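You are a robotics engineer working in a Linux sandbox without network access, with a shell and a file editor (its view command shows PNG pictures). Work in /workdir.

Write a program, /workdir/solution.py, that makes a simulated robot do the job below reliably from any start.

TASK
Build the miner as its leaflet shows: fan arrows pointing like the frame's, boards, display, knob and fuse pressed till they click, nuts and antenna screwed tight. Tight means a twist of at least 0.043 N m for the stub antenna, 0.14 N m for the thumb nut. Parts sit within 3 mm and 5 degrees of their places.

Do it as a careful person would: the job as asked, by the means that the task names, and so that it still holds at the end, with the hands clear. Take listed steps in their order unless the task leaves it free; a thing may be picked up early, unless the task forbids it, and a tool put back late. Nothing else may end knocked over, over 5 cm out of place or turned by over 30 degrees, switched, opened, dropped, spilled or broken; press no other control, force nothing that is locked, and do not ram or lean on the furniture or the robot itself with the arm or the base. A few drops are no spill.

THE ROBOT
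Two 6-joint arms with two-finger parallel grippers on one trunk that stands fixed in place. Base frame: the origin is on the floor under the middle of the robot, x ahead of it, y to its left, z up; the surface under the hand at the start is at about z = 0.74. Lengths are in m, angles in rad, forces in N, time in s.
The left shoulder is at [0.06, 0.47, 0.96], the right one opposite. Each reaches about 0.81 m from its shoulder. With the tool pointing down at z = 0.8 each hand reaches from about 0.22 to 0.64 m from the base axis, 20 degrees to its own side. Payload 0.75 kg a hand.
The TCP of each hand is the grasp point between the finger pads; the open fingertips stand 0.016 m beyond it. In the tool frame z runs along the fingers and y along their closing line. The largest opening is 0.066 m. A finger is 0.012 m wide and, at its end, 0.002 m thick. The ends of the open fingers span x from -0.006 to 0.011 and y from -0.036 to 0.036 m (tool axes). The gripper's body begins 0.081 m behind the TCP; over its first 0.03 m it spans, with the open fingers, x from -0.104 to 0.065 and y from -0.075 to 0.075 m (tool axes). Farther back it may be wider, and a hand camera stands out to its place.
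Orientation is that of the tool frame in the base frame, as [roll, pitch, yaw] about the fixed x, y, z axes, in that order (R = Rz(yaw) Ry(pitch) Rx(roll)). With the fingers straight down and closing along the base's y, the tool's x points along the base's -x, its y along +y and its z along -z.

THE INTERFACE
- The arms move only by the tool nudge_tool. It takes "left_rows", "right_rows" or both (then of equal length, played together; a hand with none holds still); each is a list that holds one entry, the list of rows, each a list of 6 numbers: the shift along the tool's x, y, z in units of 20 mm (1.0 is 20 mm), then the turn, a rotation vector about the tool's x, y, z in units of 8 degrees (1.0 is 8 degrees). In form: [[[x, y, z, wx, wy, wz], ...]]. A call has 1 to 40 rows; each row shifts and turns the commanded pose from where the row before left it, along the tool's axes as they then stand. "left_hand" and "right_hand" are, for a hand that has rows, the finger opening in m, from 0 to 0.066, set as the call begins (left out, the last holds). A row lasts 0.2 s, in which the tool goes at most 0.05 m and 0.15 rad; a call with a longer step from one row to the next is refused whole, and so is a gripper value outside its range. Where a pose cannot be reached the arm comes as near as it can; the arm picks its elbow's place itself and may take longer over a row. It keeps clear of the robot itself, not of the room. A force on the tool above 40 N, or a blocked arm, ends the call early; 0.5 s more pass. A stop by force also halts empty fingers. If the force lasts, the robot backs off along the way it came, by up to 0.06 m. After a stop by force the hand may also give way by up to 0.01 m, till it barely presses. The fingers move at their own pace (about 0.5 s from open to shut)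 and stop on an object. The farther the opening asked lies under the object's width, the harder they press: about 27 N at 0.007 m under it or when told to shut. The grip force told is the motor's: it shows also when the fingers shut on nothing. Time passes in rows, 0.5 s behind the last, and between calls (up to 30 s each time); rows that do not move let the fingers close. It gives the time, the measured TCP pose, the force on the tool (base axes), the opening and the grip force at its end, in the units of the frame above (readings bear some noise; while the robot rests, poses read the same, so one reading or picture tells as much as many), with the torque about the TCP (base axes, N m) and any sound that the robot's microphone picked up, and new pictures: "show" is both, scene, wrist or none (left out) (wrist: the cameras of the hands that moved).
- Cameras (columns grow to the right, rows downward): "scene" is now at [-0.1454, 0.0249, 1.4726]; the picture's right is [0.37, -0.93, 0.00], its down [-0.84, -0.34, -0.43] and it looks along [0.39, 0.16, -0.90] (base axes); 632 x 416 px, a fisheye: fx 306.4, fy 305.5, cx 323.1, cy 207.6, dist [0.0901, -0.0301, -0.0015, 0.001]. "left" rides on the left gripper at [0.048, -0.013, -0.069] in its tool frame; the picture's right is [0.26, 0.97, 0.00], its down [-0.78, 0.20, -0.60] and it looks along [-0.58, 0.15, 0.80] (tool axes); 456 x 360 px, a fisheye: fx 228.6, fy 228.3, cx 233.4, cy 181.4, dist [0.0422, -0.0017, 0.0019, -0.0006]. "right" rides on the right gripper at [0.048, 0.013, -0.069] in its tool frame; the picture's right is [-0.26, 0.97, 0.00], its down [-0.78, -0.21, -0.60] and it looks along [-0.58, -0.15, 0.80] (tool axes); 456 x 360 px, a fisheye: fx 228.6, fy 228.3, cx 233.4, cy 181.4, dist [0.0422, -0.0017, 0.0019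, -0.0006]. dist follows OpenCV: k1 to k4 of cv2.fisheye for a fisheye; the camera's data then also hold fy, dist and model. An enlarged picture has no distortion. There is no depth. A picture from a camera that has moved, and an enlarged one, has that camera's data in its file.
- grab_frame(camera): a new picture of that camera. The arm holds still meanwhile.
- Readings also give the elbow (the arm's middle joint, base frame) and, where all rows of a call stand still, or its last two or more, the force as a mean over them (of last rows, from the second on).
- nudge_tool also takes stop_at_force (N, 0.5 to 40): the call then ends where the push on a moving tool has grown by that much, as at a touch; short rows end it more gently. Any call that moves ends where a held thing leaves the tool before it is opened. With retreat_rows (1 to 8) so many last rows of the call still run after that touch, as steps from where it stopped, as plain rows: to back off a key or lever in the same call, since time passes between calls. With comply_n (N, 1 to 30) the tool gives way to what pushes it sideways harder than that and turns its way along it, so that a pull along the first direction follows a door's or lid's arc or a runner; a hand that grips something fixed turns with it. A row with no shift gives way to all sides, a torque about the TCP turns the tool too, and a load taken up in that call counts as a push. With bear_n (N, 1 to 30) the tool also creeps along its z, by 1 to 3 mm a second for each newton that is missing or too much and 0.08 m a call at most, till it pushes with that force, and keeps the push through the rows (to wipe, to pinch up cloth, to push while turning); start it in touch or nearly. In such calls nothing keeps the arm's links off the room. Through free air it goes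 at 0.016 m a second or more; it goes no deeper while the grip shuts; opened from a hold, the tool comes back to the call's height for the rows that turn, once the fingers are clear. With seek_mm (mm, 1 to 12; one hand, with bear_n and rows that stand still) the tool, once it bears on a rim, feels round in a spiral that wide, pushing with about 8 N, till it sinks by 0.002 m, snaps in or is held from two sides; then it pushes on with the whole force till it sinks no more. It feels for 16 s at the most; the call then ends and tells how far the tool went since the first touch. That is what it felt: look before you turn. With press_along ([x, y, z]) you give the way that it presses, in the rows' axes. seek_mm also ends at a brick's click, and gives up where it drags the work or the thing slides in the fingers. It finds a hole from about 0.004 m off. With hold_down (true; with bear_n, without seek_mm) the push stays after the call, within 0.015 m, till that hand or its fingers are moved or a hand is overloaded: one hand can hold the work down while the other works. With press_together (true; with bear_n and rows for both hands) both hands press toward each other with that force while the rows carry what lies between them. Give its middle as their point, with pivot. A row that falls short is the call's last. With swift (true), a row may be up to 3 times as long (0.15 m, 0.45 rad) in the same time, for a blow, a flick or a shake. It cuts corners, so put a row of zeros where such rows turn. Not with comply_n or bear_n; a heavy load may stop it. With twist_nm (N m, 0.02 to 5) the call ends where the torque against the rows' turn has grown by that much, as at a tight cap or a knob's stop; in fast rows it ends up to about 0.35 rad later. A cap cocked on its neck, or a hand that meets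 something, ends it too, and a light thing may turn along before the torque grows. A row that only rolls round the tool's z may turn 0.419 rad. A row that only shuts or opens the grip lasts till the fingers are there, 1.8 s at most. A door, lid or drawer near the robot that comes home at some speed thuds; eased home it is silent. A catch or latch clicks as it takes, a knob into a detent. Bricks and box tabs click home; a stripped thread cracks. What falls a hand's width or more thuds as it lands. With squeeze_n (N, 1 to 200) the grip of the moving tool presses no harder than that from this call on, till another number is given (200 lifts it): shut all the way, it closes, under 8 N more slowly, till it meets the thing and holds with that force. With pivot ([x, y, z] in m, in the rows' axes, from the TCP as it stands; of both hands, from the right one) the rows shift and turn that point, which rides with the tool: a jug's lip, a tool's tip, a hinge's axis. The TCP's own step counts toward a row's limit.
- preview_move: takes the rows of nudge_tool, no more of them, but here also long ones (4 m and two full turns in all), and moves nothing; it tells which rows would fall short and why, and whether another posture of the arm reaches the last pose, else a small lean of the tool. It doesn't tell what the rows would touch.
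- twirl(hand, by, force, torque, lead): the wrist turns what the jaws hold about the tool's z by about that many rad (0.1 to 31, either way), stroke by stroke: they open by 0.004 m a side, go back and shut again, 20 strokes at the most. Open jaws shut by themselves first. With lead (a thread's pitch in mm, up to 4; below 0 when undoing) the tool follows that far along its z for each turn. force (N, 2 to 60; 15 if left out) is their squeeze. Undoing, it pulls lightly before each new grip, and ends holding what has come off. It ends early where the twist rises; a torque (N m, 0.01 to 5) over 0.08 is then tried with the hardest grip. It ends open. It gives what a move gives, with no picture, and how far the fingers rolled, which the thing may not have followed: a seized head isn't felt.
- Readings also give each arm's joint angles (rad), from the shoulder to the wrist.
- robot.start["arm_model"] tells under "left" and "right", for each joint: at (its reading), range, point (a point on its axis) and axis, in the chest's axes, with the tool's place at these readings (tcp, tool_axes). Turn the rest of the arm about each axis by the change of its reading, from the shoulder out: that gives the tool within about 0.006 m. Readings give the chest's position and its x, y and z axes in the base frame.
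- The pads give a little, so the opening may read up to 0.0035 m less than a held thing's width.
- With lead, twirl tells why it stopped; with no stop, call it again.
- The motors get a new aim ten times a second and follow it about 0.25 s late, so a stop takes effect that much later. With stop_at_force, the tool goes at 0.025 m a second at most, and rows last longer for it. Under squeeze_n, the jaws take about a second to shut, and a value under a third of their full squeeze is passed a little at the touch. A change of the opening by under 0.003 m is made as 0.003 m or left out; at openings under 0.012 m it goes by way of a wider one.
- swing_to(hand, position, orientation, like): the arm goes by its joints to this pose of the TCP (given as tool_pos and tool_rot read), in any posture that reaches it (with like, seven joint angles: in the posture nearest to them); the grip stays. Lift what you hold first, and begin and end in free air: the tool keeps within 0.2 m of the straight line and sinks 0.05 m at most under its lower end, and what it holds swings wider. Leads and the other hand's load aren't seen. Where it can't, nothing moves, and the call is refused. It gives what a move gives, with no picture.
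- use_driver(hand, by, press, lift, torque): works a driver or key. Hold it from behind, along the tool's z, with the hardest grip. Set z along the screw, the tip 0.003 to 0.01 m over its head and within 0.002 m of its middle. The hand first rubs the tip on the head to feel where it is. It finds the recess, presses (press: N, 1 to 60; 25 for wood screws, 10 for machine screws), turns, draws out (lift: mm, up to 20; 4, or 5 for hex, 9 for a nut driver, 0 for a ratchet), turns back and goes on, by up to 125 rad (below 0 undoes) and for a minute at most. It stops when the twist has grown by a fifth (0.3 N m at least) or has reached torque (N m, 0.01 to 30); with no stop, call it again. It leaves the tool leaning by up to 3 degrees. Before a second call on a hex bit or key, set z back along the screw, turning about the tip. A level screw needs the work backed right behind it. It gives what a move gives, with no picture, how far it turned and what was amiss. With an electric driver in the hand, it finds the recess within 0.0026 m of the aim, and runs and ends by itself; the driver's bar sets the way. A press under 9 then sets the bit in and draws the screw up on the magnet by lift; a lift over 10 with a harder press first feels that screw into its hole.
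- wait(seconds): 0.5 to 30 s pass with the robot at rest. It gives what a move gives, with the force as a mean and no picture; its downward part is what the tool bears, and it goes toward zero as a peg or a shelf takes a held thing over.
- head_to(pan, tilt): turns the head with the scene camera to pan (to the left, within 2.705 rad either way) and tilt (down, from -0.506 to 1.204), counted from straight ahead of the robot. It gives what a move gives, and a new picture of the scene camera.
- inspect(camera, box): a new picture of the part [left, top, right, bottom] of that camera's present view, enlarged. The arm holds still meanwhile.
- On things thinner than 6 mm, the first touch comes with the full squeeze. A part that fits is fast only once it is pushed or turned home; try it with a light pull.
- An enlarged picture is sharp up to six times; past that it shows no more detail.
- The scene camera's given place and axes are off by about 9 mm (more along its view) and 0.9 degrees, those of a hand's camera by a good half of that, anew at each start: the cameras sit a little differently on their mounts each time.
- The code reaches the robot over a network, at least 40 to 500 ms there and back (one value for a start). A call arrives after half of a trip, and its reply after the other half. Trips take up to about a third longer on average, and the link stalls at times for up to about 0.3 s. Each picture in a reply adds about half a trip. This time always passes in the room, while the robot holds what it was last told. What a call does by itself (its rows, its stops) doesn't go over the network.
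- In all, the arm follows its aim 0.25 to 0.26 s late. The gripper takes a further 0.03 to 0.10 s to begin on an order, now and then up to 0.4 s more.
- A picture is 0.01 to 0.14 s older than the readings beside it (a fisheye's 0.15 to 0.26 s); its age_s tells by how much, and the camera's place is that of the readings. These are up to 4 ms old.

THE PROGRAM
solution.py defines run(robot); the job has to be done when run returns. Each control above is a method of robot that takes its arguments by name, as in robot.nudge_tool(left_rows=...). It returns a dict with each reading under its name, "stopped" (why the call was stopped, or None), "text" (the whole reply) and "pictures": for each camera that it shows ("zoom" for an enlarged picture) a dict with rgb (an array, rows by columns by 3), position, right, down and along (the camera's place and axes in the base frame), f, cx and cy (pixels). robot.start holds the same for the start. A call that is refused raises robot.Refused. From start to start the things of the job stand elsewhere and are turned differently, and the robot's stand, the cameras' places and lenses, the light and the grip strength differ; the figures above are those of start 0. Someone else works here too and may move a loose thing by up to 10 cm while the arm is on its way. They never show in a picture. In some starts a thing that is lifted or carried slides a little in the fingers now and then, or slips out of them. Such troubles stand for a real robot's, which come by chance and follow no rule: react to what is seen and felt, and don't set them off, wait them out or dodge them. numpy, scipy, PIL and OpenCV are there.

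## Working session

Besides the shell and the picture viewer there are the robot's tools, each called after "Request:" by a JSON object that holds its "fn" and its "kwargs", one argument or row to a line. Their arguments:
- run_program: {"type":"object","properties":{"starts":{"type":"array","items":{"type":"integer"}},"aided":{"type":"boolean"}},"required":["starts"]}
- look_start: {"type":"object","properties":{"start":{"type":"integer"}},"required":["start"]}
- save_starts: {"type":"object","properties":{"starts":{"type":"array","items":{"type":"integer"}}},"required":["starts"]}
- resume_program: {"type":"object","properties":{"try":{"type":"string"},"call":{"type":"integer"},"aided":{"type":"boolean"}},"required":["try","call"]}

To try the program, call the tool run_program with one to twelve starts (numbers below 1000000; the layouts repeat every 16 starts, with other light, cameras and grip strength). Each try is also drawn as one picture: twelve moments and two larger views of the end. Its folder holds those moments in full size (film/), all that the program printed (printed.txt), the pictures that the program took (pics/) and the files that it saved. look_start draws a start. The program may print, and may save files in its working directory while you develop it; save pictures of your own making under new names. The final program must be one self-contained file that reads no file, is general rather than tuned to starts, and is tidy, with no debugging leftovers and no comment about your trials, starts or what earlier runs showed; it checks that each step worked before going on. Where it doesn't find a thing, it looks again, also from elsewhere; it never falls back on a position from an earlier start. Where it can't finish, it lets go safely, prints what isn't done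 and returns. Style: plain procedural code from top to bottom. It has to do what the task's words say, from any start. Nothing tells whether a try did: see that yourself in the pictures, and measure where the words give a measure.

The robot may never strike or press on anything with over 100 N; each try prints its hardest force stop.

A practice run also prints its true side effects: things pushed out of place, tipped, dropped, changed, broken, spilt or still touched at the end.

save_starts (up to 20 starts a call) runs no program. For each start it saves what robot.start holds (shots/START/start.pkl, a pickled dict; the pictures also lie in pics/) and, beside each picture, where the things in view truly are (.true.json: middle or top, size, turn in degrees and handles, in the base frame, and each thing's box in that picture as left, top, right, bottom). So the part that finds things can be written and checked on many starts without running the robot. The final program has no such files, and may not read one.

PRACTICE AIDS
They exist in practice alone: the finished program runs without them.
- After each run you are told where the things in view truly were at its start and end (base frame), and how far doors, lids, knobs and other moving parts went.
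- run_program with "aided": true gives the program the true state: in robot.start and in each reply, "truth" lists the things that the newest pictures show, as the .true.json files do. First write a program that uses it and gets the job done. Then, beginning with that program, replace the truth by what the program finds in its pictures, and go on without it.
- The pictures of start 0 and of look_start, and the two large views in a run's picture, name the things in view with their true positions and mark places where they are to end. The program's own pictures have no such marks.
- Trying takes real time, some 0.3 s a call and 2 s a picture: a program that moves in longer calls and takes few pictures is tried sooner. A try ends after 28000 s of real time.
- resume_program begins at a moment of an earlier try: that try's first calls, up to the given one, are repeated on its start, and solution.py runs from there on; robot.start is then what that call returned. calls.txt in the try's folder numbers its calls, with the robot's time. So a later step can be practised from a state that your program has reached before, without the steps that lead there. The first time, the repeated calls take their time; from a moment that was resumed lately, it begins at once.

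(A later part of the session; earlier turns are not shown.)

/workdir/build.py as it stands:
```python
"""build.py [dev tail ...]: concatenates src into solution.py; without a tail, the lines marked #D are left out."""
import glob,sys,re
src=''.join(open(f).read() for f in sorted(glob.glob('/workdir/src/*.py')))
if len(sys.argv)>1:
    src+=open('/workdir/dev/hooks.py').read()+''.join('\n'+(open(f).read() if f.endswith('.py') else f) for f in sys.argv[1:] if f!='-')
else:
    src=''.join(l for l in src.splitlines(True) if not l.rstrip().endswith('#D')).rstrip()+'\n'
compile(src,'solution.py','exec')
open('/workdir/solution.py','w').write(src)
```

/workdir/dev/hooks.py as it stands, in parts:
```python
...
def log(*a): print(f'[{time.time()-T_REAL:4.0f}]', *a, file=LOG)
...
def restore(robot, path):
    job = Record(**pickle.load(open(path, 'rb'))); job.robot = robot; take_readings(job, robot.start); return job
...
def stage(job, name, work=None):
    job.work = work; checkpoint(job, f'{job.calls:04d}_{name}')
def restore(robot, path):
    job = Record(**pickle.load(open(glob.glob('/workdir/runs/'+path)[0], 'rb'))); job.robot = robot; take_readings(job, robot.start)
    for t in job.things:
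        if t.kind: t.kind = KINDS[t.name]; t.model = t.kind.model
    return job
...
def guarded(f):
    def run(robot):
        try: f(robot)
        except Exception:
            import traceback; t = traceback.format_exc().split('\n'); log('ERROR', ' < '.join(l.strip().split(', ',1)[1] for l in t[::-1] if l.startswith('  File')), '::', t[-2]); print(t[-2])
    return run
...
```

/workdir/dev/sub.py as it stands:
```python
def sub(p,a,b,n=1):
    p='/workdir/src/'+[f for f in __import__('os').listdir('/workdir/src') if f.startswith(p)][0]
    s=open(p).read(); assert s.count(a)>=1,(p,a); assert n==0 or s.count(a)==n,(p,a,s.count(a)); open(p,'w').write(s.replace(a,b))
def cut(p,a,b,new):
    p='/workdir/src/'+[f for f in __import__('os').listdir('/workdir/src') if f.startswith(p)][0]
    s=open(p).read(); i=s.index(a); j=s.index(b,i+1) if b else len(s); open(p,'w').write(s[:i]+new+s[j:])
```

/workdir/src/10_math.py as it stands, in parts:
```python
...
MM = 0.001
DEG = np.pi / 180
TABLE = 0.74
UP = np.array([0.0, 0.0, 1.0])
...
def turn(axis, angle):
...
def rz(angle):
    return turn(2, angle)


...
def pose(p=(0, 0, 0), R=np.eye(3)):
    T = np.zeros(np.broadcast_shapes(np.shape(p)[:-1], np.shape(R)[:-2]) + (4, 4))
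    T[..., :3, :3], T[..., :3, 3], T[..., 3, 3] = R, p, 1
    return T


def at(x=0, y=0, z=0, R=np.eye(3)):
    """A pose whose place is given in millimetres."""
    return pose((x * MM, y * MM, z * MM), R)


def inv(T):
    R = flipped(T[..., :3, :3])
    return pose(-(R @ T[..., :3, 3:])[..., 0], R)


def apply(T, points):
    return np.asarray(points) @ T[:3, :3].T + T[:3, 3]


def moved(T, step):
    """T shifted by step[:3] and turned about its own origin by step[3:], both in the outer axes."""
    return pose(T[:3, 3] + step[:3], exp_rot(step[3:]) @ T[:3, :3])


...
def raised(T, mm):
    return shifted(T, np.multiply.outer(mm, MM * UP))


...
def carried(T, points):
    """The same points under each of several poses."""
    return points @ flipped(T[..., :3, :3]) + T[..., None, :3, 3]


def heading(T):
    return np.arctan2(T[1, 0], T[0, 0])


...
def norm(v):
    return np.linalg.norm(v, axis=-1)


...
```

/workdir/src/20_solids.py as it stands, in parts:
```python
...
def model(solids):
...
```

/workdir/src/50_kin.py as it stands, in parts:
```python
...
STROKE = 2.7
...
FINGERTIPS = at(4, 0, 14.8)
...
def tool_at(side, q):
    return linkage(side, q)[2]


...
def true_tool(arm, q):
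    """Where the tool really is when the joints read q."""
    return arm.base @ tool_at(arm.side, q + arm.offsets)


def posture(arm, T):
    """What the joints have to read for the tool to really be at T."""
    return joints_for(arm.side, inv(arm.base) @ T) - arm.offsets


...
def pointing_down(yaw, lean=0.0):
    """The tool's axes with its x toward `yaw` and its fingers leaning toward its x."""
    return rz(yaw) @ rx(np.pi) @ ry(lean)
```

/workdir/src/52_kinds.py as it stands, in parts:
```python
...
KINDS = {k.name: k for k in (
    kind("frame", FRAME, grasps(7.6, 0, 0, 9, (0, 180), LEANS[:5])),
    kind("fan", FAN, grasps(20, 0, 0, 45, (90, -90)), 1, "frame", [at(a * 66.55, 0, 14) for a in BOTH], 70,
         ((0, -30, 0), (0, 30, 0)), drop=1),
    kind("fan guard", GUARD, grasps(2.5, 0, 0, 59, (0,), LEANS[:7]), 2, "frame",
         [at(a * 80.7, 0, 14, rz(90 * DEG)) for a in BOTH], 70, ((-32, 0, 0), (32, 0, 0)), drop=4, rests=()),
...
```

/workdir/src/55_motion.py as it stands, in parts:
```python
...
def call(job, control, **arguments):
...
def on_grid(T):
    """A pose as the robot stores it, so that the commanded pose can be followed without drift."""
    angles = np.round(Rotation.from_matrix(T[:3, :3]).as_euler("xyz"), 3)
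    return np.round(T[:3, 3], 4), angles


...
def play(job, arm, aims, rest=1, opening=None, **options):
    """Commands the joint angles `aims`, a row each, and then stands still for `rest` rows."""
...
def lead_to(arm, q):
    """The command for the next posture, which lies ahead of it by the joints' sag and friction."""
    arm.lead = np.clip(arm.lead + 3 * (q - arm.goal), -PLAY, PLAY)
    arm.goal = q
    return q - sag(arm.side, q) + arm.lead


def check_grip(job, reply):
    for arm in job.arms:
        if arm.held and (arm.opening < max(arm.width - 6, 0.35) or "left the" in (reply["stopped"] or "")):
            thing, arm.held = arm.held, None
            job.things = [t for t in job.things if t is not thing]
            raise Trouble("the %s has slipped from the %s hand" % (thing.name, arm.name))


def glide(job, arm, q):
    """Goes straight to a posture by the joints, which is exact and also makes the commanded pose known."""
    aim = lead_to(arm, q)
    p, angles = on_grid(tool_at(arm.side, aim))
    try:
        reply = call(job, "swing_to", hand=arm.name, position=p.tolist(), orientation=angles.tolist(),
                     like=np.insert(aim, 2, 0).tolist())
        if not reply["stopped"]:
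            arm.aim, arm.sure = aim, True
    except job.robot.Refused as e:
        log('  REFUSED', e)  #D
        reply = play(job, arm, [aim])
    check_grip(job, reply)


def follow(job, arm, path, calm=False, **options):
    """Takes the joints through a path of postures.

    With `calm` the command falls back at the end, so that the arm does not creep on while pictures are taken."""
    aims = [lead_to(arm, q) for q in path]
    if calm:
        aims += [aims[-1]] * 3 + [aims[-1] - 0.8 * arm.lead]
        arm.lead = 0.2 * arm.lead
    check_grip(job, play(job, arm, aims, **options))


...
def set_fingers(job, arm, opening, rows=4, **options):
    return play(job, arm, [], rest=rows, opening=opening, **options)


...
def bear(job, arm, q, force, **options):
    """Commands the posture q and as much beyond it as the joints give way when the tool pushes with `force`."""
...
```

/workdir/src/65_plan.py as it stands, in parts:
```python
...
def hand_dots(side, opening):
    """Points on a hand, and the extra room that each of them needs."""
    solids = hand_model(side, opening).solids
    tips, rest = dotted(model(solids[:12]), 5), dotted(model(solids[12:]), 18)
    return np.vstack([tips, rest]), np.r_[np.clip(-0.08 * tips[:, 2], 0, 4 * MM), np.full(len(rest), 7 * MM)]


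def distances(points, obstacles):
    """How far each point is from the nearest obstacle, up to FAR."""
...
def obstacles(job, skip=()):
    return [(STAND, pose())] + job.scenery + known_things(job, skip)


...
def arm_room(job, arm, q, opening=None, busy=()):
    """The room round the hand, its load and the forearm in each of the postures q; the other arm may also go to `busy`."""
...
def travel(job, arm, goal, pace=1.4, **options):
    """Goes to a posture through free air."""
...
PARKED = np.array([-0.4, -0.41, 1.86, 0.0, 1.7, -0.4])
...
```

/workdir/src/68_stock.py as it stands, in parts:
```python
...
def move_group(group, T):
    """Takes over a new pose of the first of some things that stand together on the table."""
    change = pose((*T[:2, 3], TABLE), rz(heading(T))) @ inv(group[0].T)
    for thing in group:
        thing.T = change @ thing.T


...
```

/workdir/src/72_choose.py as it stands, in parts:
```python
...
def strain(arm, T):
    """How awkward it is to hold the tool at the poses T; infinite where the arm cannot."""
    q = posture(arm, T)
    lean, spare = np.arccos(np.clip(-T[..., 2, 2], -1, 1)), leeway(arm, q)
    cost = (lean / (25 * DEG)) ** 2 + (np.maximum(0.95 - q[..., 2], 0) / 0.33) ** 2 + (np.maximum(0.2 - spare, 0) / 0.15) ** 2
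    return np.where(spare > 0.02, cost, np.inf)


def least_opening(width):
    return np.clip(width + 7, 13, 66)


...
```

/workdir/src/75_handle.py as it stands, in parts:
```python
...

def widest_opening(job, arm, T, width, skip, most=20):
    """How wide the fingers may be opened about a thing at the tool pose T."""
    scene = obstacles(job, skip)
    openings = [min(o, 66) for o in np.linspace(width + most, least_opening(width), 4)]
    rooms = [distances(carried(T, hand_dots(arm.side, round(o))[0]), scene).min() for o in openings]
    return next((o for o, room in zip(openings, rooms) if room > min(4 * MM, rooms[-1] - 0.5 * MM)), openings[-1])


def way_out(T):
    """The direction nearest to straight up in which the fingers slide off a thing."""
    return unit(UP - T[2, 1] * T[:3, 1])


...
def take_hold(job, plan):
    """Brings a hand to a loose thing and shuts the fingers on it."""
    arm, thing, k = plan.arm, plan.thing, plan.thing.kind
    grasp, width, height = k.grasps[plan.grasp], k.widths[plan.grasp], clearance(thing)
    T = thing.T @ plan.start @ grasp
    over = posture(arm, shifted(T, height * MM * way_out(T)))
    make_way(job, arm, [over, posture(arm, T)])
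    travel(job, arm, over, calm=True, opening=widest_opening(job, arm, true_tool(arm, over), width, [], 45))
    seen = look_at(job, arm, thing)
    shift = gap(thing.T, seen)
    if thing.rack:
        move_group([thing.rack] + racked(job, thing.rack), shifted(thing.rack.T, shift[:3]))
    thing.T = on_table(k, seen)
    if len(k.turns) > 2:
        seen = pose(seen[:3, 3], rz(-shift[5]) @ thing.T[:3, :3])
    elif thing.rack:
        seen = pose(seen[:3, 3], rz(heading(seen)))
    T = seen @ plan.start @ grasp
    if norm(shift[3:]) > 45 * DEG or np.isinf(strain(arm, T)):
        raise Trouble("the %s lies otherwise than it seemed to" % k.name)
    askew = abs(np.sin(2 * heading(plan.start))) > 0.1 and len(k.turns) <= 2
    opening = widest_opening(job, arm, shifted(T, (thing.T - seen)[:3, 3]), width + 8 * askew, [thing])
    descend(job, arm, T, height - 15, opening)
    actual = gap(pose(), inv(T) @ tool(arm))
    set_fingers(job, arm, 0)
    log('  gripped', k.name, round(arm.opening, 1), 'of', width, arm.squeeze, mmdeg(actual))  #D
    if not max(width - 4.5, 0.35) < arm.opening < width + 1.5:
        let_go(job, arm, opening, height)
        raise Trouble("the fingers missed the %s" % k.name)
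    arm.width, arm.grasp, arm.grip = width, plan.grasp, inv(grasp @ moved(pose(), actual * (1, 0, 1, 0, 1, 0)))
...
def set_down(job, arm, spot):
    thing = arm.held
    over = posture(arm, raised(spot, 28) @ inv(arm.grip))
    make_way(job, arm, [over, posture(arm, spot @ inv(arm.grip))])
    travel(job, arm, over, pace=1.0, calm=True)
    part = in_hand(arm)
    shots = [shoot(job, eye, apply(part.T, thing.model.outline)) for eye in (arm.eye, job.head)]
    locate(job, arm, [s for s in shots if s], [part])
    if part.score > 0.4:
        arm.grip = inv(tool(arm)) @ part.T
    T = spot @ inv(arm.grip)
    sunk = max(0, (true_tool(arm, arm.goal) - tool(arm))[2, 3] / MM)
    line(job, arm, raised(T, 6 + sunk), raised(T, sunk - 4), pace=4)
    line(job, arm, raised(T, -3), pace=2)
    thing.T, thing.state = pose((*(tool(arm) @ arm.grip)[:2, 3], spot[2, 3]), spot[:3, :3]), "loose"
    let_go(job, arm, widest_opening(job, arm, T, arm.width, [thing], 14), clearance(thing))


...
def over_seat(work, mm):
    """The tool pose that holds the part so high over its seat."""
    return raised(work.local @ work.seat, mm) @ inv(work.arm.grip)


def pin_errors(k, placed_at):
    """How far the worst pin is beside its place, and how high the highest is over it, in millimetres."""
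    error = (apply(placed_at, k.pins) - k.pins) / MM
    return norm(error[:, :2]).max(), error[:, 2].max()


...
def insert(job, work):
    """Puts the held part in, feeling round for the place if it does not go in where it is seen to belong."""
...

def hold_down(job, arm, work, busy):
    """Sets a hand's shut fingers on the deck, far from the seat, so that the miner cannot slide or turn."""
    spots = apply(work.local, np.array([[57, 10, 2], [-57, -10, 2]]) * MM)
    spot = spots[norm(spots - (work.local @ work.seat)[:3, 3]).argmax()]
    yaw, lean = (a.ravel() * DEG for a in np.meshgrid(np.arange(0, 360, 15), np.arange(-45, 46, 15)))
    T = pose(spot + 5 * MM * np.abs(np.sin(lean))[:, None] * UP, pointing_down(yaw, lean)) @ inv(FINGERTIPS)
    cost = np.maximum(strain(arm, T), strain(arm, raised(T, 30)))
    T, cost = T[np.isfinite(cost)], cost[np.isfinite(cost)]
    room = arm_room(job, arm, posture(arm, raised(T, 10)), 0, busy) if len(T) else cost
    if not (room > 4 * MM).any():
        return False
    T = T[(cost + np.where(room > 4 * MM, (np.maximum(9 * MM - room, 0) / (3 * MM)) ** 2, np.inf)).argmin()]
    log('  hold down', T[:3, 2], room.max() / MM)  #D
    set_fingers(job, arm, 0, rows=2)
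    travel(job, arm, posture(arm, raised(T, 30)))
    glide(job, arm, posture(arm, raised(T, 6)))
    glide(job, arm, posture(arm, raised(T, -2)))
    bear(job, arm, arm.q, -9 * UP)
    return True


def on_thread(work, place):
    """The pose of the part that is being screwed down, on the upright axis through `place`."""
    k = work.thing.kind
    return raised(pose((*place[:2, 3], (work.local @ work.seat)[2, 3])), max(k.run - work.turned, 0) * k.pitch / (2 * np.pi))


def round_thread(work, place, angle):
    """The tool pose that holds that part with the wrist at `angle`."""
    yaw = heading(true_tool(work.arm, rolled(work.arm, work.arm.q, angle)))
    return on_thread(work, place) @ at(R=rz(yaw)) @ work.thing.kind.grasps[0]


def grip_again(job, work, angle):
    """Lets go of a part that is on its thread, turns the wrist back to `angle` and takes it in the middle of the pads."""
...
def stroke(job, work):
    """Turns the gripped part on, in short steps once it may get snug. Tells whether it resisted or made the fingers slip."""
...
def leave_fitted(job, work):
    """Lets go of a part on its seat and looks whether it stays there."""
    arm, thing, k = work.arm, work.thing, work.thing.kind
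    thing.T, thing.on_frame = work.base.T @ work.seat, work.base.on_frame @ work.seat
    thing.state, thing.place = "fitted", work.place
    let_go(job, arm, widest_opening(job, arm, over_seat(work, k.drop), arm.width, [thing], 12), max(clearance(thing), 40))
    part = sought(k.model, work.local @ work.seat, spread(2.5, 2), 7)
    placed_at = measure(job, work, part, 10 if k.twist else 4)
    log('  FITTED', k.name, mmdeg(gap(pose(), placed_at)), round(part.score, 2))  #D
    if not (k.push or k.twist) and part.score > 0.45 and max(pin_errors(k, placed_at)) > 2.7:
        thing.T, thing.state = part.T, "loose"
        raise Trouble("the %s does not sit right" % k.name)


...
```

```bash
cd /workdir; cat > /tmp/e.py <<'EOF'
exec(open('/workdir/dev/sub.py').read())
sub('68','''    change = pose((*T[:2, 3], TABLE), rz(heading(T))) @ inv(group[0].T)
''','''    change = pose((*T[:2, 3], 0), rz(heading(T) - heading(group[0].T))) @ pose((*-group[0].T[:2, 3], 0))
''')
cut('75','def widest_opening','def way_out','''def widest_opening(job, arm, T, width, most=20, besides=()):
    """How wide the fingers are best opened about a thing at the tool pose T."""
    scene = obstacles(job) + list(besides)
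    openings = [min(o, 66) for o in np.linspace(width + most, least_opening(width), 5)]
    rooms = [distances(carried(T, hand_dots(arm.side, round(o))[0]), scene).min() for o in openings]
    return next(o for o, room in zip(openings, rooms) if room > min(4 * MM, max(rooms) - 0.3 * MM))


''')
sub('75','true_tool(arm, over), width, [], 45)','true_tool(arm, over), width, 45)')
sub('75','width + 8 * askew, [thing])','width + 8 * askew)')
sub('75','widest_opening(job, arm, T, arm.width, [thing], 14)','widest_opening(job, arm, T, arm.width, 14)')
sub('75','widest_opening(job, arm, over_seat(work, k.drop), arm.width, [thing], 12)','widest_opening(job, arm, thing.T @ inv(arm.grip), arm.width, 12)')
sub('75',', most=20, besides=()):',', most=20):'); sub('75',' + list(besides)','')
sub('75','''    if not (k.push or k.twist) and part.score > 0.45 and max(pin_errors(k, placed_at)) > 2.7:
''','''    top = k.pins * (1, 1, 0) + k.model.high * UP
    if not (k.push or k.twist) and part.score > 0.45 and norm(apply(placed_at, top) - top).max() > 3 * MM:
''')
cut('55','def glide','def follow','''def glide(job, arm, q):
    """Goes straight to a posture by the joints, which is exact and also makes the commanded pose known."""
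    aim = lead_to(arm, q)
    p, angles = on_grid(tool_at(arm.side, aim))
    try:
        reply = call(job, "swing_to", hand=arm.name, position=p.tolist(), orientation=angles.tolist(),
                     like=np.insert(aim, 2, 0).tolist())
        if not reply["stopped"]:
            arm.aim, arm.sure = aim, True
    except job.robot.Refused as e:
        log('  REFUSED', e)  #D
        reply = play(job, arm, np.linspace(arm.aim, aim, int(np.abs(aim - arm.aim).max() / 0.13) + 2)[1:])
    check_grip(job, reply)


''')
cut('75','def hold_down','def on_thread','''def hold_down(job, arm, work, busy):
    """Sets a hand's shut fingers on the deck, away from the seat, so that the miner cannot slide or turn."""
    spots = [(x, y, 2) for x in (-76, -50, 0, 50, 76) for y in (-36, -12, 12)] + [(x, 30, 27.9) for x in (-26, 26)]
    spots = apply(work.local, np.array(spots) * MM)
    n, yaw, lean = (a.ravel() for a in np.meshgrid(range(len(spots)), np.arange(0, 360, 20) * DEG, np.arange(-45, 46, 15) * DEG))
    T = pose(spots[n] + 5 * MM * np.abs(np.sin(lean))[:, None] * UP, pointing_down(yaw, lean)) @ inv(FINGERTIPS)
    cost = np.maximum(strain(arm, T), strain(arm, raised(T, 30))) + (0.15 / norm(spots[n] - (work.local @ work.seat)[:3, 3])) ** 2
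    away = norm(raised(T @ at(z=-120), 0)[:, :2, 3] - (work.local @ work.seat)[:2, 3])
    order = [i for i in np.argsort(cost) if np.isfinite(cost[i]) and away[i] > 0.15]
    for first in range(0, len(order), 40):
        batch = T[order[first:first + 40]]
        room = arm_room(job, arm, posture(arm, raised(batch, 10)), 0, busy)
        if room.max() > 7 * MM:
            T = batch[np.minimum(room, 8 * MM).argmax()]
            log('  hold down', (inv(work.local) @ T @ FINGERTIPS)[:3, 3] / MM, T[:3, 2], room.max() / MM, first)  #D
            set_fingers(job, arm, 0, rows=2)
            travel(job, arm, posture(arm, raised(T, 30)))
            glide(job, arm, posture(arm, raised(T, 6)))
            glide(job, arm, posture(arm, raised(T, -2)))
            return bear(job, arm, arm.q, -12 * UP)
    log('  NO HELPER')  #D
    return travel(job, arm, PARKED)


''')
sub('75','norm(raised(T @ at(z=-120), 0)[:, :2, 3]','norm((T @ at(z=-120))[:, :2, 3]')
EOF
python3 /tmp/e.py; cat > dev/t_tq.py <<'EOF'
def nut_truth(job, where):
    ts=[t for t in job.reply.get('truth',[]) if t['name']=='thumb nut' and t['centre'][2]>0.8]
    return [(round(t['yaw'],1), np.round(np.array(t['centre'])*1000,1)) for t in ts]
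def run(robot):
    job=restore(robot,'065_start49/cp_05*held*'); work=job.work; arm=work.arm; k=work.thing.kind=KINDS['thumb nut']
    while work.turned<31:
        grip_again(job,work,-STROKE); stroke(job,work)
    stage(job,'late',work)
    for g in range(4):
        grip_again(job,work,-STROKE); angle=-STROKE
        for n in range(12 if g==0 else 6):
            angle+=0.4; work.turned+=0.4
            glide(job, arm, posture(arm, moved(raised(round_thread(work, work.local @ work.seat, angle), -1), arm.bias)))
            a=[arm.twist]; d=[(arm.aim[5]-arm.q[5])*20]
            for r in (1,4,4):
                play(job,arm,[],rest=r,**({'show':'wrist'} if r==1 else {})); a.append(arm.twist); d.append((arm.aim[5]-arm.q[5])*20)
                if r==1: tr=nut_truth(job,0)
            log('TQ',round(work.turned,1),np.round(a,2),np.round(d,2),round(arm.opening,1),arm.force,tr)
run=guarded(run)
EOF
ls runs/065_start49 | grep held; python3 build.py dev/t_tq.py; grep -n "torque" -i runs/065_start49/calls.txt | head -3
```

```text
cp_0570_held.pkl
cp_0678_held.pkl
```

```bash
cd /workdir; ls; wc -l src/*.py dev/*.py
```

```text
build.py
dev
pics
runs
shots
solution.py
src
start0
   135 src/10_math.py
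   100 src/20_solids.py
   140 src/30_models.py
   206 src/40_vision.py
    79 src/50_kin.py
    56 src/52_kinds.py
   183 src/55_motion.py
   113 src/60_sight.py
    55 src/62_locate.py
   166 src/65_plan.py
   200 src/66_find.py
   158 src/68_stock.py
    78 src/70_start.py
   222 src/72_choose.py
   394 src/75_handle.py
   149 src/80_job.py
    18 dev/an1.py
     9 dev/an2.py
    10 dev/an3.py
    95 dev/base0.py
    15 dev/cal1.py
    31 dev/cal2.py
    23 dev/calset.py
    15 dev/crop.py
    13 dev/det.py
    13 dev/env.py
    24 dev/errmodel.py
     7 dev/fing1.py
    17 dev/fing2.py
    32 dev/fing3.py
    12 dev/fit_board.py
    12 dev/fit_frame.py
    71 dev/hooks.py
   108 dev/lib.py
    10 dev/lint.py
    20 dev/mont.py
    10 dev/off.py
   102 dev/pmodels.py
    24 dev/r1.py
    32 dev/reach1.py
    19 dev/rect.py
    17 dev/reloc.py
    18 dev/sag.py
    86 dev/sfm.py
    11 dev/sh.py
    48 dev/sim.py
     6 dev/sub.py
    28 dev/survey.py
    19 dev/t_cal.py
    21 dev/t_fan.py
    32 dev/t_ins.py
    23 dev/t_l0.py
     3 dev/t_pan.py
    15 dev/t_steer.py
    19 dev/t_tq.py
    12 dev/t_views.py
  3534 total
```

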